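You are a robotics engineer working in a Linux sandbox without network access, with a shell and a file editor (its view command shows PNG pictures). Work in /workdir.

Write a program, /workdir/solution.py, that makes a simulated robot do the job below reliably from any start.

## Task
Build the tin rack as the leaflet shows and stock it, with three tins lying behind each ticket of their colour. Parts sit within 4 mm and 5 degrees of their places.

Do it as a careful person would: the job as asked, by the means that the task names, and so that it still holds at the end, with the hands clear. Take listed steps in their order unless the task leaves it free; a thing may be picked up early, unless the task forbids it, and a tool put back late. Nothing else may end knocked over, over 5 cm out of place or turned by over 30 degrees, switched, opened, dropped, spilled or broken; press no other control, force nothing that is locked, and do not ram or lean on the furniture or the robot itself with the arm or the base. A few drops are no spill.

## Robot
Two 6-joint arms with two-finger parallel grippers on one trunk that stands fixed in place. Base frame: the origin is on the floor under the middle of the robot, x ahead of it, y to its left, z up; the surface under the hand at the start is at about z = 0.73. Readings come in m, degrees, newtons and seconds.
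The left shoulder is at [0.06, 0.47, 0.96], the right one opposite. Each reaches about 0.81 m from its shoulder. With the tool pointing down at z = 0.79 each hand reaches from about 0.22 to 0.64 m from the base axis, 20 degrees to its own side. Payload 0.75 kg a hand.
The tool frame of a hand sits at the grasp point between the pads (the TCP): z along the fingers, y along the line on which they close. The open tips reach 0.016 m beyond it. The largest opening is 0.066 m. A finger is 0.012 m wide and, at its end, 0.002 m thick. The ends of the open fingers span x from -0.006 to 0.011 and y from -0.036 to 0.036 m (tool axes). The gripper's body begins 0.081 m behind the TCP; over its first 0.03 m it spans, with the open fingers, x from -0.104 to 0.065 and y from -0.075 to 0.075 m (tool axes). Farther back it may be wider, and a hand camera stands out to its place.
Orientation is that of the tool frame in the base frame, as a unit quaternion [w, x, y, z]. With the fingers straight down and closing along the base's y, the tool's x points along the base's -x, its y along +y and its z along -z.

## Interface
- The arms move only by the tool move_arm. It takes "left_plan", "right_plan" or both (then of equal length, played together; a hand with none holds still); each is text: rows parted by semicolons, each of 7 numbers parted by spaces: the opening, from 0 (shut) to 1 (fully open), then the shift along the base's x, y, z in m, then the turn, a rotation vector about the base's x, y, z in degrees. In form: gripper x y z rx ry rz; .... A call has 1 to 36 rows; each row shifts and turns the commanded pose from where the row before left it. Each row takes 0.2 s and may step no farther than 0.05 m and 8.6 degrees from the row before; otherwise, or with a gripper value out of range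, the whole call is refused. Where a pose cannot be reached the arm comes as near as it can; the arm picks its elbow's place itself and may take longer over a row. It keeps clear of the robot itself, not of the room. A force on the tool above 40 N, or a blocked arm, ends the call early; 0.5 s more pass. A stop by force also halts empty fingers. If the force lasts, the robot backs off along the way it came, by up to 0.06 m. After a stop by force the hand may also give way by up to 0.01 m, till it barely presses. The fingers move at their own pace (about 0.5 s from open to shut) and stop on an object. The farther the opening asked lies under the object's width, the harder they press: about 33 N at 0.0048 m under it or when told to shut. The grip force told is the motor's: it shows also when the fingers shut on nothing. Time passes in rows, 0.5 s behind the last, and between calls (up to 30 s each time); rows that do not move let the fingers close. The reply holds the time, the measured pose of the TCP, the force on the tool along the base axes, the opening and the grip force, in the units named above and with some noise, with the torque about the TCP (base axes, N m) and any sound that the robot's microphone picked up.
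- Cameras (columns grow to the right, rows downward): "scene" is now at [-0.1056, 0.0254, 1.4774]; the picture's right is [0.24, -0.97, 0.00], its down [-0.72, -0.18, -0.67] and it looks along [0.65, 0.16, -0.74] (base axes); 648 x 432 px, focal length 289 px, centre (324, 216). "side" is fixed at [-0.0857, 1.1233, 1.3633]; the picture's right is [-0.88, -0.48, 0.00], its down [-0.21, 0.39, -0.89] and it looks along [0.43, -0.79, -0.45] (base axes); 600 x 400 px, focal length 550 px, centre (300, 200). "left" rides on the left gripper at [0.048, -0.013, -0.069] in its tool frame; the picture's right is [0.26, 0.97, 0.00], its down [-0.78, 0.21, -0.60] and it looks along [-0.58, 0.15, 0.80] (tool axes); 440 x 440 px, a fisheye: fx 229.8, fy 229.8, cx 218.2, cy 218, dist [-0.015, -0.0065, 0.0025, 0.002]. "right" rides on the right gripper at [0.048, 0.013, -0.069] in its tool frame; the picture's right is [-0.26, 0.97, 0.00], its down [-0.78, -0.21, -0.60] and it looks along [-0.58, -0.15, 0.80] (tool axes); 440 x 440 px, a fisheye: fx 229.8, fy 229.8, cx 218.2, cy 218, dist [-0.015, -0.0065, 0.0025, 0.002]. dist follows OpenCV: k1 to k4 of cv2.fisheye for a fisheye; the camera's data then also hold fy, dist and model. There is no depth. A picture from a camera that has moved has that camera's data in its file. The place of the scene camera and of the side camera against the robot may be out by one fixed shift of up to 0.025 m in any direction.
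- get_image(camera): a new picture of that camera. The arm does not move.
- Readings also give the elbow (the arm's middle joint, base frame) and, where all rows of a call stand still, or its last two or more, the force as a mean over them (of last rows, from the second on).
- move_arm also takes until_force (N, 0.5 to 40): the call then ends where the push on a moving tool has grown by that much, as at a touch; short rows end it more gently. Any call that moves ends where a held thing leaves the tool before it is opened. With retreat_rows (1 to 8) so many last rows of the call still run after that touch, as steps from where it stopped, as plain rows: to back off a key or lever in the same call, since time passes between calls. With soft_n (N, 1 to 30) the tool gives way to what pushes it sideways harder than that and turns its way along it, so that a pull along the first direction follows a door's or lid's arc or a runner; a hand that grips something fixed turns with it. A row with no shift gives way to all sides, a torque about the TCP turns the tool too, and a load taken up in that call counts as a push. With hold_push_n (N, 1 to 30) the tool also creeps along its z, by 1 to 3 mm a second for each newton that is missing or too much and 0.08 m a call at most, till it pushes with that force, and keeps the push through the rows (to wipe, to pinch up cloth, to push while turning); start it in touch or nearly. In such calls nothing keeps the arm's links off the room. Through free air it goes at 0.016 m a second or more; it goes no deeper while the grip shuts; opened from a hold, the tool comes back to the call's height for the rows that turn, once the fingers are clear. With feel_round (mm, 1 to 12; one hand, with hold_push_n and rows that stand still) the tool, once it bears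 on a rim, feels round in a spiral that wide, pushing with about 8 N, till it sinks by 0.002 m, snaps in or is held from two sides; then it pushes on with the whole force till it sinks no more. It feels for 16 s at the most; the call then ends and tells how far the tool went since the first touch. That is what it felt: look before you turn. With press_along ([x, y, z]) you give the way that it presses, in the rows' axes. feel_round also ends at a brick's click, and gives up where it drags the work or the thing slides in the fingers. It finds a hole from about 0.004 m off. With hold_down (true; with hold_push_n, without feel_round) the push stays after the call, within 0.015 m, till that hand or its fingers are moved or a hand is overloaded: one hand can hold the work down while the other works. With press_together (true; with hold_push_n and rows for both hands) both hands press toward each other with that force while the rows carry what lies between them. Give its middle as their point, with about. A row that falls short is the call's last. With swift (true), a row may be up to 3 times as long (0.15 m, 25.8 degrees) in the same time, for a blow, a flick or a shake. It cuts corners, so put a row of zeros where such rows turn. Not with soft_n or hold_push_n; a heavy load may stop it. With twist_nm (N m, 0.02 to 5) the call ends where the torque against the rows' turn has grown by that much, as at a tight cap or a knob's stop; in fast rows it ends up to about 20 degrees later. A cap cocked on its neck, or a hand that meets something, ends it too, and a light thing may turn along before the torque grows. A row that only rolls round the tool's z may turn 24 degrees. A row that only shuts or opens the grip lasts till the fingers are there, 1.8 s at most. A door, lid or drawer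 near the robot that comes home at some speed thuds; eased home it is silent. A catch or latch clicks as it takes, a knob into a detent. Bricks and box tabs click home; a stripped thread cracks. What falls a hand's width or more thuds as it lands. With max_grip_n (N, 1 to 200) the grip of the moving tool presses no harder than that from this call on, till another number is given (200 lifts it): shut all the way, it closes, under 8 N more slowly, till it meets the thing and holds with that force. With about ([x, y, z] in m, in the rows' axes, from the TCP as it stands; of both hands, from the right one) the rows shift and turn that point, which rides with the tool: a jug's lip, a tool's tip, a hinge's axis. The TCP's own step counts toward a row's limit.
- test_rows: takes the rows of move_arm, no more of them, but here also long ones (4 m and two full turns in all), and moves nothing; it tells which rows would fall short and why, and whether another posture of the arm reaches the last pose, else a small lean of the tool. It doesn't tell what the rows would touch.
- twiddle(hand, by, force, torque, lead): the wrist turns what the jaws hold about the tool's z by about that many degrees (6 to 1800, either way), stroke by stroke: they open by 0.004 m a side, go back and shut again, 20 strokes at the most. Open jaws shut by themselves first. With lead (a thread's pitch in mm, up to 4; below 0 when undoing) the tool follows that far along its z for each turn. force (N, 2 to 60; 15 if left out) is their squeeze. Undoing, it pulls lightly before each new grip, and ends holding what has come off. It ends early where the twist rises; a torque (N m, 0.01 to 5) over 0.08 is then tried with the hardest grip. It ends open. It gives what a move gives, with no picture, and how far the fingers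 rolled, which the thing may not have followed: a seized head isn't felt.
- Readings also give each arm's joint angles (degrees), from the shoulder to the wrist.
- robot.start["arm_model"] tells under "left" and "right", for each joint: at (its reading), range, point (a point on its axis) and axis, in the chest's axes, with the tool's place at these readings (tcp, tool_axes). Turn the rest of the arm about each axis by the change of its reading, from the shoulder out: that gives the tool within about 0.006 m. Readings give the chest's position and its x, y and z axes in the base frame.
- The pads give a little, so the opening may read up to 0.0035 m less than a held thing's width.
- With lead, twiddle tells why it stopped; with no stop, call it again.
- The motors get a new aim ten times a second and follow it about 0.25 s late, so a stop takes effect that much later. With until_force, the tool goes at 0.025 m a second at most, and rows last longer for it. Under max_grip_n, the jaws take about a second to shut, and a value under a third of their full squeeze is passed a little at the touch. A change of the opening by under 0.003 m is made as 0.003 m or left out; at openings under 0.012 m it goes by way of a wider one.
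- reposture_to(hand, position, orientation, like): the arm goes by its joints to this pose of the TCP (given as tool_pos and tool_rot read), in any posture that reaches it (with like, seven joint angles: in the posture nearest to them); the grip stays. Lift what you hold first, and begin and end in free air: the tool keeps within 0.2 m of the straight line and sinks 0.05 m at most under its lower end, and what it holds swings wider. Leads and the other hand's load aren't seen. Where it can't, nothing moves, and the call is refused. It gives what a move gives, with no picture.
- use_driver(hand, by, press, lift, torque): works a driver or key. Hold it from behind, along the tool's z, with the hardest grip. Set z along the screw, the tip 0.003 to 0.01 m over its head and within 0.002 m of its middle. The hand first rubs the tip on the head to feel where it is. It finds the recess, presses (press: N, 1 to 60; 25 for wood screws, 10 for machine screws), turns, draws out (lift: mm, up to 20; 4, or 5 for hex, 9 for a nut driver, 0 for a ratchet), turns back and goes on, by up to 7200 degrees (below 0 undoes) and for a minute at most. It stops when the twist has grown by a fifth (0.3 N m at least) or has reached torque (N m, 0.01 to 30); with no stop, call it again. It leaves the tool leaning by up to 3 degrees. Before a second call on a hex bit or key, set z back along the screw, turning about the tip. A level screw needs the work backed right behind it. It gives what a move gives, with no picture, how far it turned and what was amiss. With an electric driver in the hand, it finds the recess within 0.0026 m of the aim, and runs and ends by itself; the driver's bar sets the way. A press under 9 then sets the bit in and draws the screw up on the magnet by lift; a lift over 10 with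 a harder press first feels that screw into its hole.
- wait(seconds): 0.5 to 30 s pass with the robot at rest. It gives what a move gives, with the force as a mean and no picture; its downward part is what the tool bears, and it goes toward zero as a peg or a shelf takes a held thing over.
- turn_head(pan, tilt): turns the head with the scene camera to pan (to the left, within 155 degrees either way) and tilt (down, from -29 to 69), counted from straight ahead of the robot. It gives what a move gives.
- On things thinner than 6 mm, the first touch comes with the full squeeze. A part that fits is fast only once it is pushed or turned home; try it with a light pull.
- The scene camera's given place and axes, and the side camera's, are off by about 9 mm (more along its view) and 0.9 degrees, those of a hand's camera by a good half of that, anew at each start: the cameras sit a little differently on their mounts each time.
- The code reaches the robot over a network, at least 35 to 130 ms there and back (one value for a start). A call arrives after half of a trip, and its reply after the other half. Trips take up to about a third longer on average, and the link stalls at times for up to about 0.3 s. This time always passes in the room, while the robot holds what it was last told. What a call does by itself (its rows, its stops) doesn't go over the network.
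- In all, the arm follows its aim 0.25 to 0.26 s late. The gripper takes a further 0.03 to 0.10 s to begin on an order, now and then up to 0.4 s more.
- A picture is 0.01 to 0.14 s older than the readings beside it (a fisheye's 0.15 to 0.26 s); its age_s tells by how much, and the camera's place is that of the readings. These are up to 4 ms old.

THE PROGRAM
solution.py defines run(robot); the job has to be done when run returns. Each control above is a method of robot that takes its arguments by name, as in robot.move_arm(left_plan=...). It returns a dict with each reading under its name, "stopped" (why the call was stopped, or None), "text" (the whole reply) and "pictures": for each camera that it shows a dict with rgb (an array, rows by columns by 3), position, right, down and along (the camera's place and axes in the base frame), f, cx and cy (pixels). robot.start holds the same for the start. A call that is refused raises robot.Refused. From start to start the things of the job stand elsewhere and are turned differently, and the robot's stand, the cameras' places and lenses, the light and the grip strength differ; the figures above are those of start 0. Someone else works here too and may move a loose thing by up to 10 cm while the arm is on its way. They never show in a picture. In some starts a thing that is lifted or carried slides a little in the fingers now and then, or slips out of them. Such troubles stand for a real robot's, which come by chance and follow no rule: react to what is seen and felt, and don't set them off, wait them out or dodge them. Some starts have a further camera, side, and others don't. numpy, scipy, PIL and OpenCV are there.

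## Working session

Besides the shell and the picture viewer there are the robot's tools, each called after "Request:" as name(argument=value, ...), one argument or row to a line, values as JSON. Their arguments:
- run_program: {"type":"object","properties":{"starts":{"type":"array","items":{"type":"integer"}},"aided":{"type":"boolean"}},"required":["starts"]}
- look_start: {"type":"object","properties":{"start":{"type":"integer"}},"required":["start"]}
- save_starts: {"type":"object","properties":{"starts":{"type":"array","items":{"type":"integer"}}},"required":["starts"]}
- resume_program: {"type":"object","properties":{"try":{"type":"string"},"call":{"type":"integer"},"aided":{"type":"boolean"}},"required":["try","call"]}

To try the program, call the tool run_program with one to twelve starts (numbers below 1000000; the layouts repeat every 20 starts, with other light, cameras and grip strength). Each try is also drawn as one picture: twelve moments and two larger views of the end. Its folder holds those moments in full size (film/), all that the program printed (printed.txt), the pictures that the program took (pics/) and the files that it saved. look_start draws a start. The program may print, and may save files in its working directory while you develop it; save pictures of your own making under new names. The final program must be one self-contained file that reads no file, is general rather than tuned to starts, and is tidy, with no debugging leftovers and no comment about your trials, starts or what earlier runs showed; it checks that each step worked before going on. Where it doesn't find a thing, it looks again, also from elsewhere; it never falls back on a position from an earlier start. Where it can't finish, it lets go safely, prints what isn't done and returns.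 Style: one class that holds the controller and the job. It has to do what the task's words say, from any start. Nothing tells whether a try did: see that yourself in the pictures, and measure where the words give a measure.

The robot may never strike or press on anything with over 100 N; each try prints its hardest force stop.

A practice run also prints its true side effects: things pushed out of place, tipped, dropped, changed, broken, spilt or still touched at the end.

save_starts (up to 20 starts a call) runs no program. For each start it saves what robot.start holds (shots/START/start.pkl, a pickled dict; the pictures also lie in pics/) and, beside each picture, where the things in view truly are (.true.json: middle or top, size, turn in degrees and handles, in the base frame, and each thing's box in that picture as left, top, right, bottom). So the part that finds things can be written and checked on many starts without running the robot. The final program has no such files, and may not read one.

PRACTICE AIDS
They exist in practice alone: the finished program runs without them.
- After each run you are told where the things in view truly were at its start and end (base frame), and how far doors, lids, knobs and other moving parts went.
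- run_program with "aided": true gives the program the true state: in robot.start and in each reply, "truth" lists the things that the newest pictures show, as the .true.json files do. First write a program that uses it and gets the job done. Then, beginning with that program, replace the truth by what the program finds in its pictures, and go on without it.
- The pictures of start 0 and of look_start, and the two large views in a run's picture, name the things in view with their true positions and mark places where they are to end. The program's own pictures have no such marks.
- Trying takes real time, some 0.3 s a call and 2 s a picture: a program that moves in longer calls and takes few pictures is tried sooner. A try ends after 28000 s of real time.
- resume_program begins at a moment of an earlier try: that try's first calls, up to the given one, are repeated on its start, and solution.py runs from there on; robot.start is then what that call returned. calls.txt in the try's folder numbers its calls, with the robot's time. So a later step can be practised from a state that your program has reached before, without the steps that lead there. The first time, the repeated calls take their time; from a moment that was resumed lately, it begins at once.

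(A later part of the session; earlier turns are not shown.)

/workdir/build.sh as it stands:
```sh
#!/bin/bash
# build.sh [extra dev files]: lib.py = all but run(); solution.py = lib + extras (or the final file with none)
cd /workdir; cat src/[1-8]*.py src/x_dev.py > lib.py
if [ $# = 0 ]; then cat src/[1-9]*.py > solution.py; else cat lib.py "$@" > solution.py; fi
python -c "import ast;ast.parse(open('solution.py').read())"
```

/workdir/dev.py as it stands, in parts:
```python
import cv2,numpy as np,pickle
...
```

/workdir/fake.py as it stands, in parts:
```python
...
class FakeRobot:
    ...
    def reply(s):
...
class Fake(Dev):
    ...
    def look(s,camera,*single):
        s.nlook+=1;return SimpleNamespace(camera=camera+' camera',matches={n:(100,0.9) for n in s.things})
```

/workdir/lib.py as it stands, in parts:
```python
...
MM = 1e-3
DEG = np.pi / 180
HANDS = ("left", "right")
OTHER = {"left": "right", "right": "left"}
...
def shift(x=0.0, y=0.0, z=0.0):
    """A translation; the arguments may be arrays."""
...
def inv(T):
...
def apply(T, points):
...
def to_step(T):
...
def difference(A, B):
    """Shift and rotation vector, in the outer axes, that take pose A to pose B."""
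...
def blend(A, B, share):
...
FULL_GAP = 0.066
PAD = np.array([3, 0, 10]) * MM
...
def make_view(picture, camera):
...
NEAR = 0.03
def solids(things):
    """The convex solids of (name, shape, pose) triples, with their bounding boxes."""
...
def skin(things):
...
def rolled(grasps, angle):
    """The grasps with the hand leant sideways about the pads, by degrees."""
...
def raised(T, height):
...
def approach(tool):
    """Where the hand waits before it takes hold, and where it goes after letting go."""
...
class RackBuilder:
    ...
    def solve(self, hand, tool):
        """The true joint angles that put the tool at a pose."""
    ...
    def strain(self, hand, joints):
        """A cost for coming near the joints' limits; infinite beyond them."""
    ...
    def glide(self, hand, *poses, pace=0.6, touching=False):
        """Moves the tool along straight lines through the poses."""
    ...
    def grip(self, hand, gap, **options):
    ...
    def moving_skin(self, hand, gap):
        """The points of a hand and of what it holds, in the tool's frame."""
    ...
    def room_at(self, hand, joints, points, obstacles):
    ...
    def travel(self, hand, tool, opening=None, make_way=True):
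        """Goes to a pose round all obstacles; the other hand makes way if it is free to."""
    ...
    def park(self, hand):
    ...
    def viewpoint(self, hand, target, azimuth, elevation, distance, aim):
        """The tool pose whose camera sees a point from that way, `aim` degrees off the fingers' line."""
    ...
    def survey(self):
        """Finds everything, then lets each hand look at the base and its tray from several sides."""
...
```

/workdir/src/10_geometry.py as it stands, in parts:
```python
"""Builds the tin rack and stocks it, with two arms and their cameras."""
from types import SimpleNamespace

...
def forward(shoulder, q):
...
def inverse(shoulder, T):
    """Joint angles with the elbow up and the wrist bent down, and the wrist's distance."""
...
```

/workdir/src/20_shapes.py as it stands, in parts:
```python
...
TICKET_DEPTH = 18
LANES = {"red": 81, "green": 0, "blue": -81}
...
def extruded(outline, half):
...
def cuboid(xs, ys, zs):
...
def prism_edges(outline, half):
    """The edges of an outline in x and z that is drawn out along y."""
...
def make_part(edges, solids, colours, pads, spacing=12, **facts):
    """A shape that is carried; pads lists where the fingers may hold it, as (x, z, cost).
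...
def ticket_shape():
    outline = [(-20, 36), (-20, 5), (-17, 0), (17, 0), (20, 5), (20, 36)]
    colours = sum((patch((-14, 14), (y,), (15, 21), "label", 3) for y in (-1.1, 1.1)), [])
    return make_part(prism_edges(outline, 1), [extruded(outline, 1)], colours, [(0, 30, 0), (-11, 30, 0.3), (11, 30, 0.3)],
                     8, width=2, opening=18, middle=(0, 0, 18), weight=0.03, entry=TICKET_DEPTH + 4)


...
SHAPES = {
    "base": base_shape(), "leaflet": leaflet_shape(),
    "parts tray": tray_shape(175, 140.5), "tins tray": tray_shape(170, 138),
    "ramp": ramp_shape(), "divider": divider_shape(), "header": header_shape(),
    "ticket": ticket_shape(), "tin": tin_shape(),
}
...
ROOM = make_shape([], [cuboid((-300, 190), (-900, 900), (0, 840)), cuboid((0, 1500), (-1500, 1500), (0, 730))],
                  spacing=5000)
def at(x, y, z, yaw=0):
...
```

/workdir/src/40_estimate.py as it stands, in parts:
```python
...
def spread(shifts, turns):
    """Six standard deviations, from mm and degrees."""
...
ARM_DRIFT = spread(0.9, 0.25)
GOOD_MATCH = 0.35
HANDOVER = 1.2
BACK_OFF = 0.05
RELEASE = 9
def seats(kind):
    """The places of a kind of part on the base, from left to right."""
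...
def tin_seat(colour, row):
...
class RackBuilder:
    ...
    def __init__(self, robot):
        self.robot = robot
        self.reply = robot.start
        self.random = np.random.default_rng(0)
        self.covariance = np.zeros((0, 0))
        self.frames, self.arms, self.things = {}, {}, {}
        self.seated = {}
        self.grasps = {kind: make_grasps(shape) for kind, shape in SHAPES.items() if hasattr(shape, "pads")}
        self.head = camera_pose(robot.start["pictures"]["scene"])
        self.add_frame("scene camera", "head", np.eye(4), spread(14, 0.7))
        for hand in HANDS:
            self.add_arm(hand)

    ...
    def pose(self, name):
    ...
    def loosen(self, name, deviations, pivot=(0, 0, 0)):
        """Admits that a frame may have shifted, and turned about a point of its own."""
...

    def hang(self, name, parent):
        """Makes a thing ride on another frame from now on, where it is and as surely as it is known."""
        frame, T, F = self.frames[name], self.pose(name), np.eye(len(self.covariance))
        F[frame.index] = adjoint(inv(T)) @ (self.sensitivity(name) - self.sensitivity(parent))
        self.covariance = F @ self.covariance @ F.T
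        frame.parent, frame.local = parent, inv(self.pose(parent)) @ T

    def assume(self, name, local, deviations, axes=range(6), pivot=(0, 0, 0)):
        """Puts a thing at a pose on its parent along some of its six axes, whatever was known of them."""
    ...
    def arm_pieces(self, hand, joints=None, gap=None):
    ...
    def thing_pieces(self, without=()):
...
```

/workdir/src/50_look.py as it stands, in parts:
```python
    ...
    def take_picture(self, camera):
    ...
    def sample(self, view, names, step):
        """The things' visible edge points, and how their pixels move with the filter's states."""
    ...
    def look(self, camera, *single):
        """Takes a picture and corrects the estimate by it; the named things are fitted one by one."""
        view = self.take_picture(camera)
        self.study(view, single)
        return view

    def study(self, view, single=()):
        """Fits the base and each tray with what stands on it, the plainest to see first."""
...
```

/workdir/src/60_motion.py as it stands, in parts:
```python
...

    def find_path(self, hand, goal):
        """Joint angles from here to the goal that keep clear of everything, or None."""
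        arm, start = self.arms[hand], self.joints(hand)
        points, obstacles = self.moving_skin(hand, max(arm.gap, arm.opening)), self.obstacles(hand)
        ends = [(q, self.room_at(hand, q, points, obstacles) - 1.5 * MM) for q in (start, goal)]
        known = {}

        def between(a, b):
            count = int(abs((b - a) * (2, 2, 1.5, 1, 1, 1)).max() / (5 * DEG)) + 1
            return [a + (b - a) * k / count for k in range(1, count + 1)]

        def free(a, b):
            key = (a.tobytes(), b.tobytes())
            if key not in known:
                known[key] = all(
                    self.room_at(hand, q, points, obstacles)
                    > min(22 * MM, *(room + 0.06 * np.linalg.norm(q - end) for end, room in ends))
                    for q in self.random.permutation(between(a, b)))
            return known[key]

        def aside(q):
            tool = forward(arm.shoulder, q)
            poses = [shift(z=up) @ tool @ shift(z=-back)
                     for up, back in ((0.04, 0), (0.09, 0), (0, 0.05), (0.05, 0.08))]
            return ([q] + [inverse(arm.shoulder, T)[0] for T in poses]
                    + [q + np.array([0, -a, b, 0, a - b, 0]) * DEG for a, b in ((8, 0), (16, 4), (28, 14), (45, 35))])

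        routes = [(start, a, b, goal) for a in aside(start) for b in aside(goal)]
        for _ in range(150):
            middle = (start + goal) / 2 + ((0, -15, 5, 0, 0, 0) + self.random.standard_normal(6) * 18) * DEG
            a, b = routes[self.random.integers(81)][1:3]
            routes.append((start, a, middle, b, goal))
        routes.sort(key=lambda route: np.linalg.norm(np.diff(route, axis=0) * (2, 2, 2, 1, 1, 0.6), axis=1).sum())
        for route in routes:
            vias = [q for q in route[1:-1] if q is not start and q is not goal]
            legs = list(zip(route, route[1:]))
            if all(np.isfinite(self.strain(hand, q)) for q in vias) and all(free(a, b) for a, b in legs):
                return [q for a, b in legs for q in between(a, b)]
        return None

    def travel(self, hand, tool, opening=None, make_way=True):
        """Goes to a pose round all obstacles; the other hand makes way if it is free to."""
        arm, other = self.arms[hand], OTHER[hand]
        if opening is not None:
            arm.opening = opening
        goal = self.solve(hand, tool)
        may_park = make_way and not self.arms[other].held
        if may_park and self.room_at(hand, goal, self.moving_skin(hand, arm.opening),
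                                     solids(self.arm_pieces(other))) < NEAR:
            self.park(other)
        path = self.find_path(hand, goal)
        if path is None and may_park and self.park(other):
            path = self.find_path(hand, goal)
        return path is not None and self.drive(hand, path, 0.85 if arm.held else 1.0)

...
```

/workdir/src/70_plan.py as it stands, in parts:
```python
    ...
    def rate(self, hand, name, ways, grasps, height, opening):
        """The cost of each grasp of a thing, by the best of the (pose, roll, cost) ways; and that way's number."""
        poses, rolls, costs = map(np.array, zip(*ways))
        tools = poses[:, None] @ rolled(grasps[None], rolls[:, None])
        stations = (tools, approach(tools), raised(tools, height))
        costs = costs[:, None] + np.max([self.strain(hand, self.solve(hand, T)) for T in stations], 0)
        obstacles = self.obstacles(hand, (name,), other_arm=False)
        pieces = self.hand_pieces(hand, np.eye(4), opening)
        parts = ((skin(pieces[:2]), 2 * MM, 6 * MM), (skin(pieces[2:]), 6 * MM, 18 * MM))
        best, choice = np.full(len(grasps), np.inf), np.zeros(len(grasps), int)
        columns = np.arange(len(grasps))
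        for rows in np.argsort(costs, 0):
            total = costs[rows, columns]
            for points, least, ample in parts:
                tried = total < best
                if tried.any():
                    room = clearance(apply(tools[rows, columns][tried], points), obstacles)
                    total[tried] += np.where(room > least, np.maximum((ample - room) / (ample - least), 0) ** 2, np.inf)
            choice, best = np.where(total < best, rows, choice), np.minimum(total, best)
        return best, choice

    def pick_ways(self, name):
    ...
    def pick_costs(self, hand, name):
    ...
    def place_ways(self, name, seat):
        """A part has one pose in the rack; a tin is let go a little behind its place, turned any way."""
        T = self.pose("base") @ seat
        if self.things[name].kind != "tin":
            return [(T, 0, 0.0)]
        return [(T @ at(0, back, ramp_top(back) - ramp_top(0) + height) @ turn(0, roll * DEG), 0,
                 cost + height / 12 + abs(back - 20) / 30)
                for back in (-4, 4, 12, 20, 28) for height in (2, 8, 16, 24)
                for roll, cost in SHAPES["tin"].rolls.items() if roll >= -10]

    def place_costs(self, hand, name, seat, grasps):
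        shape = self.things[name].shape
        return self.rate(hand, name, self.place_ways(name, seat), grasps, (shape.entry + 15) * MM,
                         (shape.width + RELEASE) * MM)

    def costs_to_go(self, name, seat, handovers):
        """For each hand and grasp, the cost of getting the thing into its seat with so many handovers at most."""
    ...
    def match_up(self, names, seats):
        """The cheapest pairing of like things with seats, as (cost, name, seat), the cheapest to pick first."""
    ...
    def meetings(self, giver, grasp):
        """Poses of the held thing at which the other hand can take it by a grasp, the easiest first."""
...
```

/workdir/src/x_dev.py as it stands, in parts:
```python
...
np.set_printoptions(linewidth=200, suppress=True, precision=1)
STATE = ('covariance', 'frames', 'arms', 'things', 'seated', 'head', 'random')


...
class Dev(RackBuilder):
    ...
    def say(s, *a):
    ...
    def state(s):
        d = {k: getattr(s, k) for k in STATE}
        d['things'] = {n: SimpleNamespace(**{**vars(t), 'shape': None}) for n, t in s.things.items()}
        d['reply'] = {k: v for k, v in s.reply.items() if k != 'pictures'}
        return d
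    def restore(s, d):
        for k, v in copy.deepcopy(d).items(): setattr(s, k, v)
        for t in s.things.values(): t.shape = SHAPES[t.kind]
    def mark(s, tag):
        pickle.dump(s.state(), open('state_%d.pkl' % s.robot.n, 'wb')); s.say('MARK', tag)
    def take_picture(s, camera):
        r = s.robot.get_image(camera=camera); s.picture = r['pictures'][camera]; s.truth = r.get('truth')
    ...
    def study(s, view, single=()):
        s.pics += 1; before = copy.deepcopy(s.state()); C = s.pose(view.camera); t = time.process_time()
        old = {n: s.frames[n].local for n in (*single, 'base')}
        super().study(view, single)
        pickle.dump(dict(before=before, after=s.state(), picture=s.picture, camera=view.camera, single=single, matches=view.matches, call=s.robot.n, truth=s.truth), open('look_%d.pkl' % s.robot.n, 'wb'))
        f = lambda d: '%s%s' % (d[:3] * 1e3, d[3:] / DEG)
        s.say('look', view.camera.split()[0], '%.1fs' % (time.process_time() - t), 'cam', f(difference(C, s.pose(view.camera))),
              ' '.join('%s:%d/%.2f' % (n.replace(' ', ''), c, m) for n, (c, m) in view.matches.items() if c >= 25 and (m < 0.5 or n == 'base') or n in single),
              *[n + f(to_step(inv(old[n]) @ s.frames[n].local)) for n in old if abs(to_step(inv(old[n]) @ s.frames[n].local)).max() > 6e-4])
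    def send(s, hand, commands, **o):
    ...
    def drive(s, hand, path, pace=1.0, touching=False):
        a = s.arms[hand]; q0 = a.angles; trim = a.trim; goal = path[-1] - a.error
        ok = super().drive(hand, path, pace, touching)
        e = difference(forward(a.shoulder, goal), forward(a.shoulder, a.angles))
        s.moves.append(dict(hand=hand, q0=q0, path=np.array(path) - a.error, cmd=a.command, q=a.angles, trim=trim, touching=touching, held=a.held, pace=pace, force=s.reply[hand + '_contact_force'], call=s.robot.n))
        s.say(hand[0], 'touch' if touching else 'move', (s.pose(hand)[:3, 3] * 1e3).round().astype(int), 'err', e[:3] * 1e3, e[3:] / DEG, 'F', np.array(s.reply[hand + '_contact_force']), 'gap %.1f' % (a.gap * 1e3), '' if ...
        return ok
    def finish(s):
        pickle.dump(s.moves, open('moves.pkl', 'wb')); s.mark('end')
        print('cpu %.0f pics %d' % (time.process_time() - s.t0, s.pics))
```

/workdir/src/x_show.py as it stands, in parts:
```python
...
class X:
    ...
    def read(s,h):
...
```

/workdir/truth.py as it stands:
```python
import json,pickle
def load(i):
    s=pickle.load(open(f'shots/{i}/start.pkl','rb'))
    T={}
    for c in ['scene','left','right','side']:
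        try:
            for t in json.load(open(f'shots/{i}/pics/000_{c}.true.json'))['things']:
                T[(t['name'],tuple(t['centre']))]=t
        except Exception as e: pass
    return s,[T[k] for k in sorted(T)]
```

```bash
cd /workdir; python - <<'EOF'
p='/workdir/src/20_shapes.py';s=open(p).read()
s=s.replace('''    return make_part(prism_edges(outline, 1), [extruded(outline, 1)], colours, [(0, 30, 0), (-11, 30, 0.3), (11, 30, 0.3)],
                     8, width=2, opening=18, middle=(0, 0, 18), weight=0.03, entry=TICKET_DEPTH + 4)''',
'''    pads = [(x, z, cost + abs(x) / 60) for x in (-13, 0, 13) for z, cost in ((30, 0), (33, 0.5))]
    return make_part(prism_edges(outline, 1), [extruded(outline, 1)], colours, pads, 8, width=2, opening=18,
                     middle=(0, 0, 18), weight=0.03, entry=TICKET_DEPTH + 4, pitches=range(-90, 91, 10))''')
open(p,'w').write(s)
p='/workdir/src/40_estimate.py';s=open(p).read()
s=s.replace('''    def hang(self, name, parent):''','''    def hang(self, name, parent, symmetry=np.eye(4)):''')
s=s.replace('''frame, T, F = self.frames[name], self.pose(name), np.eye''','''frame, T, F = self.frames[name], self.pose(name) @ symmetry, np.eye''')
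s=s.replace('''        self.seated = {}
''','''        self.seated, self.views = {}, {}
''')
open(p,'w').write(s)
p='/workdir/src/50_look.py';s=open(p).read()
s=s.replace('''        view = self.take_picture(camera)
        self.study(view, single)''','''        view = self.views[camera] = self.take_picture(camera)
        self.study(view, single)''')
open(p,'w').write(s)
p='/workdir/src/70_plan.py';s=open(p).read()
s=s.replace('''        T = self.pose("base") @ seat
        if self.things[name].kind != "tin":
            return [(T, 0, 0.0)]
        return [(T @ at(''','''        T = self.pose("base") @ seat
        if self.things[name].kind != "tin":
            return [(T, 0, 0.0)]
        return [(T @ at(''')
s=s.replace("(shape.entry + 15) * MM","(shape.entry + 30) * MM")
open(p,'w').write(s)
EOF
cat > src/80_job.py <<'EOF'

    # ------------------------------------------------------------ handling

    def holder(self, name):
        return next((hand for hand, arm in self.arms.items() if arm.held == name), None)

    def feels(self, hand, name):
        """Whether the gap between the shut fingers is that of the thing."""
        width = self.things[name].shape.width
        return max(width - 4.5, 0.25) < self.arms[hand].gap / MM < width + 2.5

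    def pads_on(self, hand, name):
        return apply(inv(self.pose(name)) @ self.pose(hand), PAD)

    def sees(self, camera, name):
        """Looks at a thing; false if it should show plainly and does not."""
        count, share = self.look(camera, name).matches[name]
        return count < 12 or share >= 0.25

    def take(self, hand, name, grasp, roll, waiting, symmetry=np.eye(4)):
        """Goes to a thing by way of a waiting pose, looks, and shuts the fingers on it."""
        shape, hold = self.things[name].shape, symmetry @ rolled(grasp, roll)
        if not self.travel(hand, waiting(self.pose(name) @ hold), shape.opening * MM):
            return False
        if not self.sees(hand, name):
            self.things[name].doubtful = True
            return False
        tool = self.pose(name) @ hold
        if self.glide(hand, blend(waiting(tool), tool, 0.3), tool, pace=0.5):
            self.grip(hand, 0)
            if self.feels(hand, name):
                self.hang(name, hand, symmetry)
                pads = apply(grasp, PAD)
                self.assume(name, inv(grasp), spread(0.3, 0.6), (1, 3, 5), pads)
                self.loosen(name, spread((0.6, 0, 0.6), (0, 0.6, 0)), pads)
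                self.arms[hand].held = name
                self.things[name].grasp = grasp
                return True
        self.grip(hand, shape.opening * MM)
        self.glide(hand, waiting(tool))
        return False

    def pick(self, name, seat):
        """Lifts a thing by the hand and the grasp that get it to its seat most easily."""
        onward = self.costs_to_go(name, seat, 2)
        rated = {hand: self.pick_costs(hand, name) for hand in HANDS}
        hand = min(HANDS, key=lambda hand: np.min(rated[hand][0] + onward[hand]))
        costs = rated[hand][0] + onward[hand]
        if not np.isfinite(costs.min()):
            raise RuntimeError(f"no hand can bring the {self.things[name].kind} to its place")
        grasp = self.grasps[self.things[name].kind].poses[costs.argmin()]
        roll = self.pick_ways(name)[rated[hand][1][costs.argmin()]][1]
        if self.take(hand, name, grasp, roll, approach):
            self.glide(hand, raised(self.pose(hand), self.things[name].shape.lift * MM), touching=True)

    def hand_over(self, giver, name, costs):
        """Passes the held thing to the other hand, which takes it by the cheapest grasp that can be met."""
        taker, shape, grasps = OTHER[giver], self.things[name].shape, self.grasps[self.things[name].kind]
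        for k in np.argsort(costs)[:min(12, np.isfinite(costs).sum())]:
            for meeting in self.meetings(giver, shape.turnover @ grasps.poses[k]):
                if not self.travel(giver, meeting @ inv(self.frames[name].local)):
                    return
                self.loosen(name, SLIDE, self.pads_on(giver, name))
                if not self.sees(giver, name):
                    return
                if self.take(taker, name, grasps.poses[k], 0, lambda T: T @ shift(z=-BACK_OFF), shape.turnover):
                    self.arms[giver].held = None
                    self.grip(giver, shape.opening * MM)
                    self.glide(giver, self.pose(giver) @ shift(z=-BACK_OFF))
                    self.loosen(name, spread((1, 0, 1), (0, 1, 0)), self.pads_on(taker, name))
                    self.look(giver, name)
                return
        raise RuntimeError(f"the hands cannot pass the {self.things[name].kind} between them")

    def watch(self, hand, name, stations):
        """Puts the free hand where its camera best sees the base and the other hand's load at the first station."""
        other, shape = OTHER[hand], self.things[name].shape
        working = [self.solve(other, tool) for tool in stations]
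        pieces = sum((self.arm_pieces(other, joints, FULL_GAP) for joints in working), [])
        pieces += [(name, shape, tool @ self.frames[name].local) for tool in stations]
        obstacles = solids(pieces + self.thing_pieces() + [("room", ROOM, np.eye(4))])
        target = apply(stations[0] @ self.frames[name].local, np.array(shape.middle) * MM)
        points, angles = self.moving_skin(hand, FULL_GAP), {side: arm.angles for side, arm in self.arms.items()}
        self.arms[other].angles = working[0] - self.arms[other].error
        views = []
        for wish in cuboid(range(-180, 180, 20), (12, 25, 40), (0.15, 0.2, 0.26, 0.33)):
            tool = self.viewpoint(hand, target, *wish, 18)
            joints = self.solve(hand, tool)
            if self.strain(hand, joints) < 0.6 and self.room_at(hand, joints, points, obstacles) >= NEAR:
                self.arms[hand].angles = joints - self.arms[hand].error
                owners = self.sample(self.views[hand], [name, "base"], 9).groups // 1000
                views.append((np.sum(owners == 0) * np.sqrt(min(np.sum(owners == 1), 120)), tool))
        for side, arm in self.arms.items():
            arm.angles = angles[side]
        views.sort(key=lambda view: -view[0])
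        return any(self.travel(hand, tool, FULL_GAP, False) for score, tool in views[:4] if score > 0)

    def offset(self, name, seat):
        """How far a thing is from a seat, as a shift and a turn in the base's axes."""
        return difference(seat, inv(self.pose("base")) @ self.pose(name))

    def place(self, hand, name, way):
        """Lowers the held thing to a pose on the base, under both hands' cameras, and lets go."""
        shape, other = self.things[name].shape, OTHER[hand]

        def above(height, x=0.0, y=0.0):
            return self.pose("base") @ shift(x * MM, y * MM, height * MM) @ way @ inv(self.frames[name].local)

        def inspect(cameras):
            self.loosen(name, SLIDE, self.pads_on(hand, name))
            return all([self.sees(camera, name) for camera in cameras]) and self.feels(hand, name)

        if not (self.travel(hand, above(shape.entry + 30)) and inspect([hand])):
            return
        stations = [above(shape.entry + 6), above(0), above(shape.entry + 30), approach(above(0))]
        cameras = [other, hand] if self.watch(other, name, stations) else [hand]
        if not (self.glide(hand, above(shape.entry + 20), above(shape.entry + 8), pace=0.4) and inspect(cameras)):
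            return
        overtravel = 0 if self.things[name].kind == "tin" else 5
        self.glide(hand, above(shape.entry + 4), above(-overtravel), pace=0.25, touching=True)
        if self.offset(name, way)[2] > 3 * MM:
            circle = [above(-overtravel, radius * np.cos(angle), radius * np.sin(angle))
                      for radius, angle in zip((1, 2, 2, 2, 2, 3, 3, 3, 3, 0), np.arange(10) * np.pi / 2)]
            self.glide(hand, *circle, pace=0.12, touching=True)
        self.loosen("base", spread((1, 1, 0), (0, 0, 0.3)))
        inspect(cameras)
        if self.offset(name, way)[2] > 3 * MM:
            self.glide(hand, above(shape.entry + 20), touching=True)
            return
        self.let_go(hand, name)
        if self.things[name].kind != "tin":
            self.loosen(name, spread(1.5, 1))
        return cameras

    def let_go(self, hand, name):
        shape, tool = self.things[name].shape, self.pose(hand)
        self.hang(name, "base")
        self.arms[hand].held = None
        self.glide(hand, tool, touching=True)
        self.grip(hand, (shape.width + RELEASE) * MM)
        self.glide(hand, approach(tool))

    def carry_on(self, hand, name, seat):
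        """Seats the held thing, or passes it to the other hand if that is the better one for it."""
        grasps = self.grasps[self.things[name].kind]
        own, choice = self.place_costs(hand, name, seat, inv(self.frames[name].local)[None])
        index = np.argmin([np.linalg.norm(difference(G, inv(self.frames[name].local)) / spread(10, 10))
                           for G in grasps.poses])
        costs = np.where(grasps.apart[index], self.costs_to_go(name, seat, 1)[OTHER[hand]] + grasps.costs, np.inf)
        if own[0] + grasps.costs[index] > HANDOVER + costs.min() + 0.5:
            self.hand_over(hand, name, costs)
        elif np.isfinite(own[0]):
            cameras = self.place(hand, name, inv(self.pose("base")) @ self.place_ways(name, seat)[choice[0]][0])
            if cameras and self.things[name].kind == "tin":
                self.assume(name, seat, spread((1.5, 3, 1), (0, 1, 1.5)))
            for camera in cameras or ():
                self.look(camera, name)
        else:
            raise RuntimeError(f"the {self.things[name].kind} is held so that it cannot be seated")

    def sits(self, name, seat):
        offset = abs(self.offset(name, seat))
        return (offset < spread(3.5, 4)).all()

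    def bring(self, name, seat):
        """Takes a thing through whatever steps it still needs until it is seen in its seat."""
        for _ in range(8):
            hand = self.holder(name)
            if hand and not self.feels(hand, name):
                raise RuntimeError(f"the {self.things[name].kind} slipped out")
            elif hand:
                self.carry_on(hand, name, seat)
            elif self.things[name].doubtful:
                raise RuntimeError(f"the {self.things[name].kind} is not where it was")
            elif self.sits(name, seat):
                self.seated[name] = seat
                return
            else:
                self.pick(name, seat)
        raise RuntimeError(f"the {self.things[name].kind} would not go into its place")

    # ------------------------------------------------------------ the job

    def fill(self, kind, places, colour=None):
        """Brings things of a kind and colour to those of the places that are still empty."""
        while True:
            empty = [seat for seat in places if not any(np.allclose(seat, T) for T in self.seated.values())]
            if not empty:
                return
            names = [name for name, thing in self.things.items() if thing.kind == kind and name not in self.seated
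                     and colour in (None, self.colour(name))]
            if not names:
                raise RuntimeError(f"no {kind} is left for an empty place")
            _, name, number = self.match_up(names, empty)[0]
            self.bring(name, empty[number])

    def work(self):
        for kind in ("ramp", "divider", "header"):
            self.fill(kind, seats(kind))
        for colour, seat in reversed(list(zip(LANES, seats("ticket")))):
            self.fill("ticket", [seat], colour)
        for row in range(3):
            for colour in LANES:
                self.fill("tin", [tin_seat(colour, row)], colour)
        for hand in HANDS:
            self.park(hand)
EOF
python - <<'EOF'
p='/workdir/src/40_estimate.py';s=open(p).read()
s=s.replace("GOOD_MATCH = 0.35\n","SLIDE = spread((1.5, 0.1, 1.5), (0.1, 1.5, 0.1))\nGOOD_MATCH = 0.35\n")
open(p,'w').write(s)
p='/workdir/src/x_dev.py';s=open(p).read()
s=s.replace("STATE = ('covariance', 'frames', 'arms', 'things', 'seated', 'head', 'random')","STATE = ('covariance', 'frames', 'arms', 'things', 'seated', 'head', 'random')\nfmt = lambda d: '%s%s' % (d[:3] * 1e3, d[3:] / DEG)")
s=s.replace('''        d['reply'] =''','''        d['views'] = {n: SimpleNamespace(camera=v.camera, focal=v.focal, centre=v.centre, dist=v.dist) for n, v in s.views.items()}
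        d['reply'] =''')
s=s.replace('''        for t in s.things.values(): t.shape = SHAPES[t.kind]
''','''        for t in s.things.values(): t.shape = SHAPES[t.kind]
        for n, v in getattr(s, 'views', {}).items():
            s.views[n] = make_view(dict(rgb=np.zeros((440, 440, 3) if v.dist is not None else (432, 648, 3)), cx=v.centre[0], cy=v.centre[1], dist=v.dist, f=v.focal), v.camera)
''')
s=s.replace('''    def finish(s):''','''    def describe(s, G):
        p = apply(G, PAD) * 1e3
        return 'u%.1f y%.1f z%.1f p%.1f%s' % (*p, np.degrees(np.arctan2(G[0, 2], -G[2, 2])), 'f' if G[1, 1] < 0 else '')
    def take(s, hand, name, grasp, roll, *a):
        s.say('TAKE', hand, name, s.describe(grasp), 'roll', roll); ok = super().take(hand, name, grasp, roll, *a)
        s.say('took' if ok else 'MISSED', 'gap %.1f force %.0f' % (s.arms[hand].gap * 1e3, s.reply[hand + '_finger_force']), s.describe(inv(s.frames[name].local)) if ok else ''); return ok
    def place(s, hand, name, way):
        s.say('PLACE', hand, name, s.describe(inv(s.frames[name].local))); s.way = (name, way); r = super().place(hand, name, way); s.way = None; return r
    way = None
    def bring(s, name, seat):
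        s.mark('bring %s to y=%d' % (name, seat[1, 3] * 1e3)); t = s.reply['t']
        try: super().bring(name, seat)
        finally: s.say('DONE' if name in s.seated else 'NOT DONE', name, fmt(s.offset(name, seat)), '%.0fs' % (s.reply['t'] - t))
    def finish(s):''')
s=s.replace("""'gap %.1f' % (a.gap * 1e3), '' if ok else 'FAILED')""","""'gap %.1f' % (a.gap * 1e3), '' if ok else 'FAILED', 'off ' + fmt(s.offset(*s.way)) if s.way and a.held else '')""")
s=s.replace("""if abs(to_step(inv(old[n]) @ s.frames[n].local)).max() > 6e-4])""","""if abs(to_step(inv(old[n]) @ s.frames[n].local)).max() > 6e-4], 'off ' + fmt(s.offset(*s.way)) if s.way else '')""")
open(p,'w').write(s)
p='/workdir/fake.py';s=open(p).read()
s=s.replace('''        s.nlook+=1;return''','''        s.views.setdefault(camera,make_view(s.robot.start['pictures'][camera],camera+' camera'))
        s.nlook+=1;return''')
open(p,'w').write(s)
EOF
cat > src/x_full.py <<'EOF'


def run(robot):
    b = Dev(robot)
    try:
        b.survey()
        b.work()
        print('all done')
    except RuntimeError as e:
        print('gave up:', e); b.say('GAVE UP', e)
        for c in ('left', 'right', 'scene'): b.look(c)
    finally:
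        b.finish()
EOF
./build.sh src/x_full.py
cat > t_fake.py <<'EOF'
from fake import *
for i in map(int,sys.argv[1:]):
    t=time.time();b=Fake(i)
    try: b.survey();b.work();r='ok'
    except RuntimeError as e: r=str(e)
    L=b.out.getvalue();open('v/fake_%d.txt'%i,'w').write(L)
    print(i,r,'calls',b.robot.n,'looks',b.nlook,'t %.0f'%b.reply['t'],'takes',L.count('TAKE'),'missed',L.count('MISSED'),'places',L.count('PLACE'),'failed',L.count('FAILED'),'cpu %.0f'%(time.time()-t),flush=True)
EOF
export OMP_NUM_THREADS=1 OPENBLAS_NUM_THREADS=1; python t_fake.py 1 & python t_fake.py 2; wait
```

```text
2 the ramp would not go into its place calls 56 looks 42 t 104 takes 4 missed 0 places 4 failed 0 cpu 2
1 the ramp would not go into its place calls 57 looks 42 t 112 takes 4 missed 0 places 4 failed 0 cpu 3
```

```bash
cd /workdir; cat >> fake.py <<'EOF'
    def let_go(s,hand,name):
        super().let_go(hand,name);s.frames[name].local=s.way[1]
EOF
export OMP_NUM_THREADS=1 OPENBLAS_NUM_THREADS=1; python t_fake.py 1 8 & python t_fake.py 2 6; wait
```

```text
1 the divider would not go into its place calls 84 looks 58 t 228 takes 6 missed 0 places 12 failed 0 cpu 13
2 the divider would not go into its place calls 96 looks 62 t 252 takes 8 missed 0 places 13 failed 0 cpu 18
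8 the ticket is held so that it cannot be seated calls 139 looks 89 t 374 takes 12 missed 0 places 11 failed 0 cpu 12
6 the ticket is held so that it cannot be seated calls 150 looks 97 t 388 takes 13 missed 0 places 10 failed 0 cpu 10
```

```bash
cd /workdir; tail -22 v/fake_1.txt | cut -c1-170; grep -E "TAKE|PLACE|DONE|took" v/fake_8.txt | tail -5
```

```text
[71 190] DONE divider 8 [ 0. -0.  0.][ 0.  0. -0.] 27s
[71 190] MARK bring divider 9 to y=-40
[71 190] TAKE left divider 9 u15.0 y0.0 z51.6 p15.0f roll 0
[72 193] l move [563 347 859] err [0.01 0.01 0.02] [ 0. -0. -0.] F [0 0 0] gap 22.0  
[73 195] l move [563 341 804] err [-0.01  0.01 -0.03] [ 0.  0. -0.] F [0 0 0] gap 22.0  
[74 196] took gap 5.0 force 0 u15.0 y0.0 z51.6 p15.0f
[75 197] l touch [563 341 829] err [0. 0. 0.] [ 0. -0. -0.] F [0 0 0] gap 5.0  
[75 197] PLACE left divider 9 u15.0 y0.0 z51.6 p15.0f
[76 203] r move [ 360 -520 1020] err [ 0.02 -0.01  0.06] [-0.   -0.01  0.  ] F [0 0 0] gap 66.0  
[76 203] PLACE left divider 9 u15.0 y0.0 z51.6 p15.0f
[76 203] PLACE left divider 9 u15.0 y0.0 z51.6 p15.0f
[76 203] PLACE left divider 9 u15.0 y0.0 z51.6 p15.0f
[76 203] PLACE left divider 9 u15.0 y0.0 z51.6 p15.0f
[76 203] PLACE left divider 9 u15.0 y0.0 z51.6 p15.0f
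[76 203] PLACE left divider 9 u15.0 y0.0 z51.6 p15.0f
[78 217] l move [451   1 847] err [ 0.01 -0.02  0.06] [-0.01 -0.    0.  ] F [0 0 0] gap 5.0  off [ 0.01 -0.03 40.06][-0.01 -0.    0.  ]
[79 221] r move [ 393 -137  894] err [-0.02 -0.03 -0.08] [-0.01  0.   -0.  ] F [0 0 0] gap 66.0  
[80 223] l move [451   1 824] err [-0.   -0.01  0.  ] [-0.  0.  0.] F [0 0 0] gap 5.0  off [-0.   -0.01 18.  ][-0.  0.  0.]
[81 224] l touch [451   1 801] err [-0.01  0.   -0.03] [0. 0. 0.] F [0 0 0] gap 5.0  off [-0.01  0.01 -5.02][0. 0. 0.]
[82 225] l touch [451   1 801] err [-0.01  0.   -0.03] [0. 0. 0.] F [0 0 0] gap 5.0  
[84 228] l move [445   1 856] err [ 0.   -0.01  0.04] [-0. -0.  0.] F [0 0 0] gap 15.0  
[84 228] NOT DONE divider 9 [0. 0. 0.][ 0.  0. -0.] 38s
[128 347] PLACE left ticket 5 u-0.0 y0.0 z33.0 p20.0
[135 366] DONE ticket 5 [-0.  0.  0.][0. 0. 0.] 28s
[135 366] TAKE left ticket 7 u0.0 y0.0 z30.0 p0.0 roll 0
[138 373] took gap 1.0 force 0 u-0.0 y0.0 z30.0 p-0.0
[139 374] NOT DONE ticket 7 [ 80.12 196.42 -13.01][ 0. -0. 89.] 8s
```

```bash
cd /workdir; python - <<'EOF'
p='/workdir/src/60_motion.py';s=open(p).read()
i=s.index('    def find_path(');j=s.index('    def travel(')
s=s[:i]+'''    def find_path(self, hand, goal):
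        """Joint angles from here to the goal that keep clear of everything, or None."""
        arm, start = self.arms[hand], self.joints(hand)
        points, obstacles = self.moving_skin(hand, max(arm.gap, arm.opening)), self.obstacles(hand)
        known = {}

        def room(q):
            if q.tobytes() not in known:
                reachable = q is start or q is goal or np.isfinite(self.strain(hand, q))
                known[q.tobytes()] = self.room_at(hand, q, points, obstacles) if reachable else -np.inf
            return known[q.tobytes()]

        def between(a, b):
            count = int(abs((b - a) * (2, 2, 1.5, 1, 1, 1)).max() / (5 * DEG)) + 1
            return [a + (b - a) * k / count for k in range(1, count)] + [b]

        def ways_out(end):
            """Poses above or behind an end, reached without coming nearer to anything."""
            tool = forward(arm.shoulder, end)
            poses = [raised(tool, up) @ shift(z=-back) for up, back in ((0.04, 0), (0.09, 0), (0, 0.05), (0.05, 0.08))]
            ways = [inverse(arm.shoulder, T)[0] for T in poses] + [
                end + np.array([0, -a, b, 0, a - b, 0]) * DEG for a, b in ((8, 0), (16, 4), (28, 14), (45, 35))]
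            least = min(22 * MM, room(end) - 2.5 * MM)
            return [end] + [q for q in ways if all(room(via) > least for via in between(end, q))]

        def free(route):
            """Between its ways out, a route gains room as it leaves either of them."""
            vias = [q for a, b in zip(route[1:-2], route[2:-1]) for q in between(a, b)]
            return all(room(vias[k]) > min(22 * MM, *(room(end) - 1.5 * MM + 0.06 * np.linalg.norm(vias[k] - end)
                                                      for end in (route[1], route[-2])))
                       for k in self.random.permutation(len(vias)))

        routes = [(start, a, b, goal) for a, b in product(ways_out(start), ways_out(goal))]
        for k in self.random.integers(len(routes), size=150):
            middle = (start + goal) / 2 + ((0, -15, 5, 0, 0, 0) + self.random.standard_normal(6) * 18) * DEG
            routes.append((start, routes[k][1], middle, routes[k][2], goal))
        routes.sort(key=lambda route: np.linalg.norm(np.diff(route, axis=0) * (2, 2, 2, 1, 1, 0.6), axis=1).sum())
        route = next(filter(free, routes), None)
        return route and [q for a, b in zip(route, route[1:]) for q in between(a, b)]

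'''+s[j:]
open(p,'w').write(s)
p='/workdir/src/10_geometry.py';s=open(p).read()
s=s.replace("from types import","from itertools import product\nfrom types import")
open(p,'w').write(s)
p='/workdir/src/70_plan.py';s=open(p).read()
s=s.replace('''        parts = ((skin(pieces[:2]), 2 * MM, 6 * MM), (skin(pieces[2:]), 6 * MM, 18 * MM))''','''        slack = 2.5 * MM * (len(grasps) == 1)
        parts = ((skin(pieces[:2]), 1.5 * MM - slack, 5 * MM), (skin(pieces[2:]), 6 * MM - slack, 18 * MM))''')
open(p,'w').write(s)
EOF
./build.sh src/x_full.py
export OMP_NUM_THREADS=1 OPENBLAS_NUM_THREADS=1; python t_fake.py 1 8 & python t_fake.py 2 6; wait
```

```text
2 ok calls 300 looks 194 t 762 takes 28 missed 0 places 20 failed 0 cpu 24
1 ok calls 256 looks 173 t 634 takes 21 missed 0 places 20 failed 0 cpu 28
6 ok calls 258 looks 176 t 636 takes 22 missed 0 places 20 failed 0 cpu 34
8 ok calls 276 looks 182 t 703 takes 24 missed 0 places 20 failed 0 cpu 38
```

Request:
run_program(
  starts=[1,2,6,8,3,5],
)

```text
start 1: the program ran to its end; ended at 456 s after 288 calls; force stops 0; side effects: tr panel2 is still touched; picture: runs/007_start1/film.png
truly, at the start (base frame, m): tin rack base middle [0.437, 0.041, 0.738], turned -86.0 degrees; ramp middle [0.31, 0.367, 0.763], turned 180.0 degrees; tomato ticket middle [0.388, 0.227, 0.752], turned 0.0 degrees; small tomato puree tin middle [0.386, -0.292, 0.761], turned -92.0 degrees; small tomato puree tin middle [0.306, -0.199, 0.761], turned -92.0 degrees; small tomato puree tin middle [0.467, -0.385, 0.761], turned -92.0 degrees; ramp middle [0.388, 0.367, 0.763], turned 180.0 degrees; peas ticket middle [0.466, 0.227, 0.752], turned 0.0 degrees; small garden pea tin middle [0.299, -0.379, 0.761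], turned -92.0 degrees; small garden pea tin middle [0.474, -0.205, 0.761], turned -92.0 degrees; small garden pea tin middle [0.39, -0.202, 0.761], turned -92.0 degrees; ramp middle [0.466, 0.367, 0.763], turned 180.0 degrees; milk ticket middle [0.31, 0.227, 0.752], turned 0.0 degrees; small milk tin middle [0.47, -0.295, 0.761], turned -92.0 degrees; small milk tin middle [0.383, -0.382, 0.761], turned -92.0 degrees; small milk tin middle [0.302, -0.289, 0.761], turned -92.0 degrees
truly, at the end (base frame, m): tin rack base middle [0.44, 0.038, 0.738], turned -87.0 degrees; ramp middle [0.448, -0.042, 0.763], turned -87.0 degrees; tomato ticket middle [0.373, 0.247, 0.752], turned -5.0 degrees; small tomato puree tin middle [0.386, -0.292, 0.761], turned -92.0 degrees; small tomato puree tin middle [0.306, -0.199, 0.761], turned -92.0 degrees; small tomato puree tin middle [0.467, -0.385, 0.761], turned -92.0 degrees; ramp middle [0.443, 0.038, 0.763], turned -87.0 degrees; peas ticket middle [0.451, 0.24, 0.752], turned -4.0 degrees; small garden pea tin middle [0.299, -0.379, 0.761], turned -92.0 degrees; small garden pea tin middle [0.474, -0.205, 0.761], turned -92.0 degrees; small garden pea tin middle [0.39, -0.202, 0.761], turned -92.0 degrees; ramp middle [0.438, 0.119, 0.763], turned -87.0 degrees; milk ticket middle [0.295, 0.253, 0.752], turned -4.0 degrees; small milk tin middle [0.47, -0.295, 0.761], turned -92.0 degrees; small milk tin middle [0.383, -0.382, 0.761], turned -92.0 degrees; small milk tin middle [0.302, -0.289, 0.761], turned -92.0 degrees
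gave up: the divider would not go into its place
cpu 43 pics 123

start 2: the program ran to its end; ended at 64 s after 32 calls; force stops 0; side effects: none; picture: runs/007_start2/film.png
truly, at the start (base frame, m): tin rack base middle [0.544, 0.149, 0.738], turned -90.0 degrees; ramp middle [0.36, 0.467, 0.763], turned 180.0 degrees; tomato ticket middle [0.438, 0.327, 0.752], turned 0.0 degrees; small tomato puree tin middle [0.438, -0.16, 0.761], turned -92.0 degrees; small tomato puree tin middle [0.358, -0.067, 0.761], turned -92.0 degrees; small tomato puree tin middle [0.519, -0.254, 0.761], turned -92.0 degrees; ramp middle [0.438, 0.467, 0.763], turned 180.0 degrees; peas ticket middle [0.516, 0.327, 0.752], turned 0.0 degrees; small garden pea tin middle [0.351, -0.247, 0.761], turned -92.0 degrees; small garden pea tin middle [0.526, -0.074, 0.761], turned -92.0 degrees; small garden pea tin middle [0.442, -0.07, 0.761], turned -92.0 degrees; ramp middle [0.516, 0.467, 0.763], turned 180.0 degrees; milk ticket middle [0.36, 0.327, 0.752], turned 0.0 degrees; small milk tin middle [0.522, -0.164, 0.761], turned -92.0 degrees; small milk tin middle [0.435, -0.25, 0.761], turned -92.0 degrees; small milk tin middle [0.354, -0.157, 0.761], turned -92.0 degrees
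truly, at the end (base frame, m): tin rack base middle [0.544, 0.149, 0.738], turned -90.0 degrees; ramp middle [0.363, 0.468, 0.763], turned 179.0 degrees; tomato ticket middle [0.438, 0.327, 0.752], turned 0.0 degrees; small tomato puree tin middle [0.438, -0.16, 0.761], turned -92.0 degrees; small tomato puree tin middle [0.358, -0.067, 0.761], turned -92.0 degrees; small tomato puree tin middle [0.519, -0.254, 0.761], turned -92.0 degrees; ramp middle [0.438, 0.467, 0.763], turned 180.0 degrees; peas ticket middle [0.516, 0.327, 0.752], turned 0.0 degrees; small garden pea tin middle [0.351, -0.247, 0.761], turned -92.0 degrees; small garden pea tin middle [0.526, -0.074, 0.761], turned -92.0 degrees; small garden pea tin middle [0.442, -0.07, 0.761], turned -92.0 degrees; ramp middle [0.516, 0.467, 0.763], turned 180.0 degrees; milk ticket middle [0.36, 0.327, 0.752], turned 0.0 degrees; small milk tin middle [0.522, -0.164, 0.761], turned -92.0 degrees; small milk tin middle [0.435, -0.25, 0.761], turned -92.0 degrees; small milk tin middle [0.354, -0.157, 0.761], turned -92.0 degrees
gave up: the ramp slipped out
cpu 12 pics 15

start 6: the program ran to its end; ended at 532 s after 322 calls; force stops 0; side effects: tr ticket2 is still touched; picture: runs/007_start6/film.png
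truly, at the start (base frame, m): tin rack base middle [0.466, -0.054, 0.738], turned -92.0 degrees; ramp middle [0.31, 0.267, 0.763], turned 180.0 degrees; tomato ticket middle [0.388, 0.127, 0.752], turned 0.0 degrees; small tomato puree tin middle [0.39, -0.367, 0.761], turned -91.0 degrees; small tomato puree tin middle [0.308, -0.275, 0.761], turned -91.0 degrees; small tomato puree tin middle [0.472, -0.459, 0.761], turned -91.0 degrees; ramp middle [0.388, 0.267, 0.763], turned 180.0 degrees; peas ticket middle [0.466, 0.127, 0.752], turned 0.0 degrees; small garden pea tin middle [0.304, -0.455, 0.761], turned -91.0 degrees; small garden pea tin middle [0.476, -0.279, 0.761], turned -91.0 degrees; small garden pea tin middle [0.392, -0.277, 0.761], turned -91.0 degrees; ramp middle [0.466, 0.267, 0.763], turned 180.0 degrees; milk ticket middle [0.31, 0.127, 0.752], turned 0.0 degrees; small milk tin middle [0.474, -0.369, 0.761], turned -91.0 degrees; small milk tin middle [0.388, -0.457, 0.761], turned -91.0 degrees; small milk tin middle [0.306, -0.365, 0.761], turned -91.0 degrees
truly, at the end (base frame, m): tin rack base middle [0.468, -0.058, 0.738], turned -91.0 degrees; ramp middle [0.471, -0.058, 0.763], turned -91.0 degrees; tomato ticket middle [0.388, 0.126, 0.752], turned 0.0 degrees; small tomato puree tin middle [0.39, -0.367, 0.761], turned -91.0 degrees; small tomato puree tin middle [0.308, -0.275, 0.761], turned -91.0 degrees; small tomato puree tin middle [0.472, -0.459, 0.761], turned -91.0 degrees; ramp middle [0.468, -0.139, 0.763], turned -92.0 degrees; peas ticket middle [0.466, 0.126, 0.752], turned 0.0 degrees; small garden pea tin middle [0.304, -0.455, 0.761], turned -91.0 degrees; small garden pea tin middle [0.476, -0.279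, 0.761], turned -91.0 degrees; small garden pea tin middle [0.392, -0.277, 0.761], turned -91.0 degrees; ramp middle [0.473, 0.023, 0.763], turned -91.0 degrees; milk ticket middle [0.367, -0.135, 0.83], turned -93.0 degrees; small milk tin middle [0.474, -0.369, 0.761], turned -91.0 degrees; small milk tin middle [0.388, -0.457, 0.761], turned -91.0 degrees; small milk tin middle [0.306, -0.365, 0.761], turned -91.0 degrees
gave up: the ticket would not go into its place
cpu 51 pics 135

start 8: the program ran to its end; ended at 431 s after 272 calls; force stops 0; side effects: tr panel1 is still touched; picture: runs/007_start8/film.png
truly, at the start (base frame, m): tin rack base middle [0.489, 0.031, 0.738], turned -89.0 degrees; ramp middle [0.31, 0.367, 0.763], turned 180.0 degrees; tomato ticket middle [0.388, 0.227, 0.752], turned 0.0 degrees; small tomato puree tin middle [0.388, -0.271, 0.761], turned -88.0 degrees; small tomato puree tin middle [0.3, -0.184, 0.761], turned -88.0 degrees; small tomato puree tin middle [0.475, -0.357, 0.761], turned -88.0 degrees; ramp middle [0.388, 0.367, 0.763], turned 180.0 degrees; peas ticket middle [0.466, 0.227, 0.752], turned 0.0 degrees; small garden pea tin middle [0.308, -0.364, 0.761], turned -88.0 degrees; small garden pea tin middle [0.468, -0.177, 0.761], turned -88.0 degrees; small garden pea tin middle [0.384, -0.181, 0.761], turned -88.0 degrees; ramp middle [0.466, 0.367, 0.763], turned 180.0 degrees; milk ticket middle [0.31, 0.227, 0.752], turned 0.0 degrees; small milk tin middle [0.472, -0.267, 0.761], turned -88.0 degrees; small milk tin middle [0.391, -0.361, 0.761], turned -88.0 degrees; small milk tin middle [0.304, -0.274, 0.761], turned -88.0 degrees
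truly, at the end (base frame, m): tin rack base middle [0.49, 0.03, 0.738], turned -89.0 degrees; ramp middle [0.492, 0.111, 0.763], turned -89.0 degrees; tomato ticket middle [0.387, 0.227, 0.752], turned 0.0 degrees; small tomato puree tin middle [0.388, -0.271, 0.761], turned -88.0 degrees; small tomato puree tin middle [0.3, -0.184, 0.761], turned -88.0 degrees; small tomato puree tin middle [0.475, -0.357, 0.761], turned -88.0 degrees; ramp middle [0.494, -0.05, 0.763], turned -89.0 degrees; peas ticket middle [0.465, 0.227, 0.752], turned 0.0 degrees; small garden pea tin middle [0.308, -0.364, 0.761], turned -88.0 degrees; small garden pea tin middle [0.468, -0.177, 0.761], turned -88.0 degrees; small garden pea tin middle [0.384, -0.181, 0.761], turned -88.0 degrees; ramp middle [0.492, 0.031, 0.763], turned -89.0 degrees; milk ticket middle [0.309, 0.227, 0.752], turned 0.0 degrees; small milk tin middle [0.472, -0.267, 0.761], turned -88.0 degrees; small milk tin middle [0.391, -0.361, 0.761], turned -88.0 degrees; small milk tin middle [0.304, -0.274, 0.761], turned -88.0 degrees
gave up: the divider would not go into its place
cpu 43 pics 116

start 3: the program ran to its end; ended at 436 s after 275 calls; force stops 0; side effects: tr ticket2 is still touched; picture: runs/007_start3/film.png
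truly, at the start (base frame, m): tin rack base middle [0.482, 0.048, 0.738], turned -92.0 degrees; ramp middle [0.31, 0.367, 0.763], turned 180.0 degrees; tomato ticket middle [0.388, 0.227, 0.752], turned 0.0 degrees; small tomato puree tin middle [0.385, -0.261, 0.761], turned -90.0 degrees; small tomato puree tin middle [0.302, -0.171, 0.761], turned -90.0 degrees; small tomato puree tin middle [0.468, -0.352, 0.761], turned -90.0 degrees; ramp middle [0.388, 0.367, 0.763], turned 180.0 degrees; peas ticket middle [0.466, 0.227, 0.752], turned 0.0 degrees; small garden pea tin middle [0.3, -0.351, 0.761], turned -90.0 degrees; small garden pea tin middle [0.47, -0.172, 0.761], turned -90.0 degrees; small garden pea tin middle [0.386, -0.171, 0.761], turned -90.0 degrees; ramp middle [0.466, 0.367, 0.763], turned 180.0 degrees; milk ticket middle [0.31, 0.227, 0.752], turned 0.0 degrees; small milk tin middle [0.469, -0.262, 0.761], turned -90.0 degrees; small milk tin middle [0.384, -0.351, 0.761], turned -90.0 degrees; small milk tin middle [0.301, -0.261, 0.761], turned -90.0 degrees
truly, at the end (base frame, m): tin rack base middle [0.484, 0.046, 0.738], turned -91.0 degrees; ramp middle [0.485, -0.036, 0.763], turned -91.0 degrees; tomato ticket middle [0.386, 0.229, 0.752], turned 0.0 degrees; small tomato puree tin middle [0.385, -0.261, 0.761], turned -90.0 degrees; small tomato puree tin middle [0.302, -0.171, 0.761], turned -90.0 degrees; small tomato puree tin middle [0.468, -0.352, 0.761], turned -90.0 degrees; ramp middle [0.486, 0.046, 0.763], turned -91.0 degrees; peas ticket middle [0.464, 0.228, 0.752], turned 0.0 degrees; small garden pea tin middle [0.3, -0.351, 0.761], turned -90.0 degrees; small garden pea tin middle [0.47, -0.172, 0.761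], turned -90.0 degrees; small garden pea tin middle [0.386, -0.171, 0.761], turned -90.0 degrees; ramp middle [0.488, 0.127, 0.763], turned -92.0 degrees; milk ticket middle [0.384, -0.032, 0.832], turned -91.0 degrees; small milk tin middle [0.469, -0.262, 0.761], turned -90.0 degrees; small milk tin middle [0.384, -0.351, 0.761], turned -90.0 degrees; small milk tin middle [0.301, -0.261, 0.761], turned -90.0 degrees
gave up: the ticket would not go into its place
cpu 44 pics 117

start 5: the program ran to its end; ended at 154 s after 80 calls; force stops 0; side effects: none; picture: runs/007_start5/film.png
truly, at the start (base frame, m): tin rack base middle [0.452, 0.027, 0.738], turned -96.0 degrees; ramp middle [0.31, 0.367, 0.763], turned 180.0 degrees; tomato ticket middle [0.388, 0.227, 0.752], turned 0.0 degrees; small tomato puree tin middle [0.387, -0.289, 0.761], turned -93.0 degrees; small tomato puree tin middle [0.308, -0.195, 0.761], turned -93.0 degrees; small tomato puree tin middle [0.467, -0.383, 0.761], turned -93.0 degrees; ramp middle [0.388, 0.367, 0.763], turned 180.0 degrees; peas ticket middle [0.466, 0.227, 0.752], turned 0.0 degrees; small garden pea tin middle [0.299, -0.375, 0.761], turned -93.0 degrees; small garden pea tin middle [0.475, -0.203, 0.761], turned -93.0 degrees; small garden pea tin middle [0.392, -0.199, 0.761], turned -93.0 degrees; ramp middle [0.466, 0.367, 0.763], turned 180.0 degrees; milk ticket middle [0.31, 0.227, 0.752], turned 0.0 degrees; small milk tin middle [0.471, -0.293, 0.761], turned -93.0 degrees; small milk tin middle [0.383, -0.379, 0.761], turned -93.0 degrees; small milk tin middle [0.303, -0.285, 0.761], turned -93.0 degrees
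truly, at the end (base frame, m): tin rack base middle [0.453, 0.026, 0.738], turned -96.0 degrees; ramp middle [0.447, -0.055, 0.763], turned -96.0 degrees; tomato ticket middle [0.388, 0.227, 0.752], turned 0.0 degrees; small tomato puree tin middle [0.387, -0.289, 0.761], turned -93.0 degrees; small tomato puree tin middle [0.308, -0.195, 0.761], turned -93.0 degrees; small tomato puree tin middle [0.467, -0.383, 0.761], turned -93.0 degrees; ramp middle [0.456, 0.026, 0.763], turned -96.0 degrees; peas ticket middle [0.466, 0.227, 0.752], turned 0.0 degrees; small garden pea tin middle [0.299, -0.375, 0.761], turned -93.0 degrees; small garden pea tin middle [0.475, -0.203, 0.761], turned -93.0 degrees; small garden pea tin middle [0.392, -0.199, 0.761], turned -93.0 degrees; ramp middle [0.439, 0.355, 0.763], turned 179.0 degrees; milk ticket middle [0.31, 0.227, 0.752], turned 0.0 degrees; small milk tin middle [0.471, -0.293, 0.761], turned -93.0 degrees; small milk tin middle [0.383, -0.379, 0.761], turned -93.0 degrees; small milk tin middle [0.303, -0.285, 0.761], turned -93.0 degrees
gave up: the ramp is not where it was
cpu 21 pics 36
```

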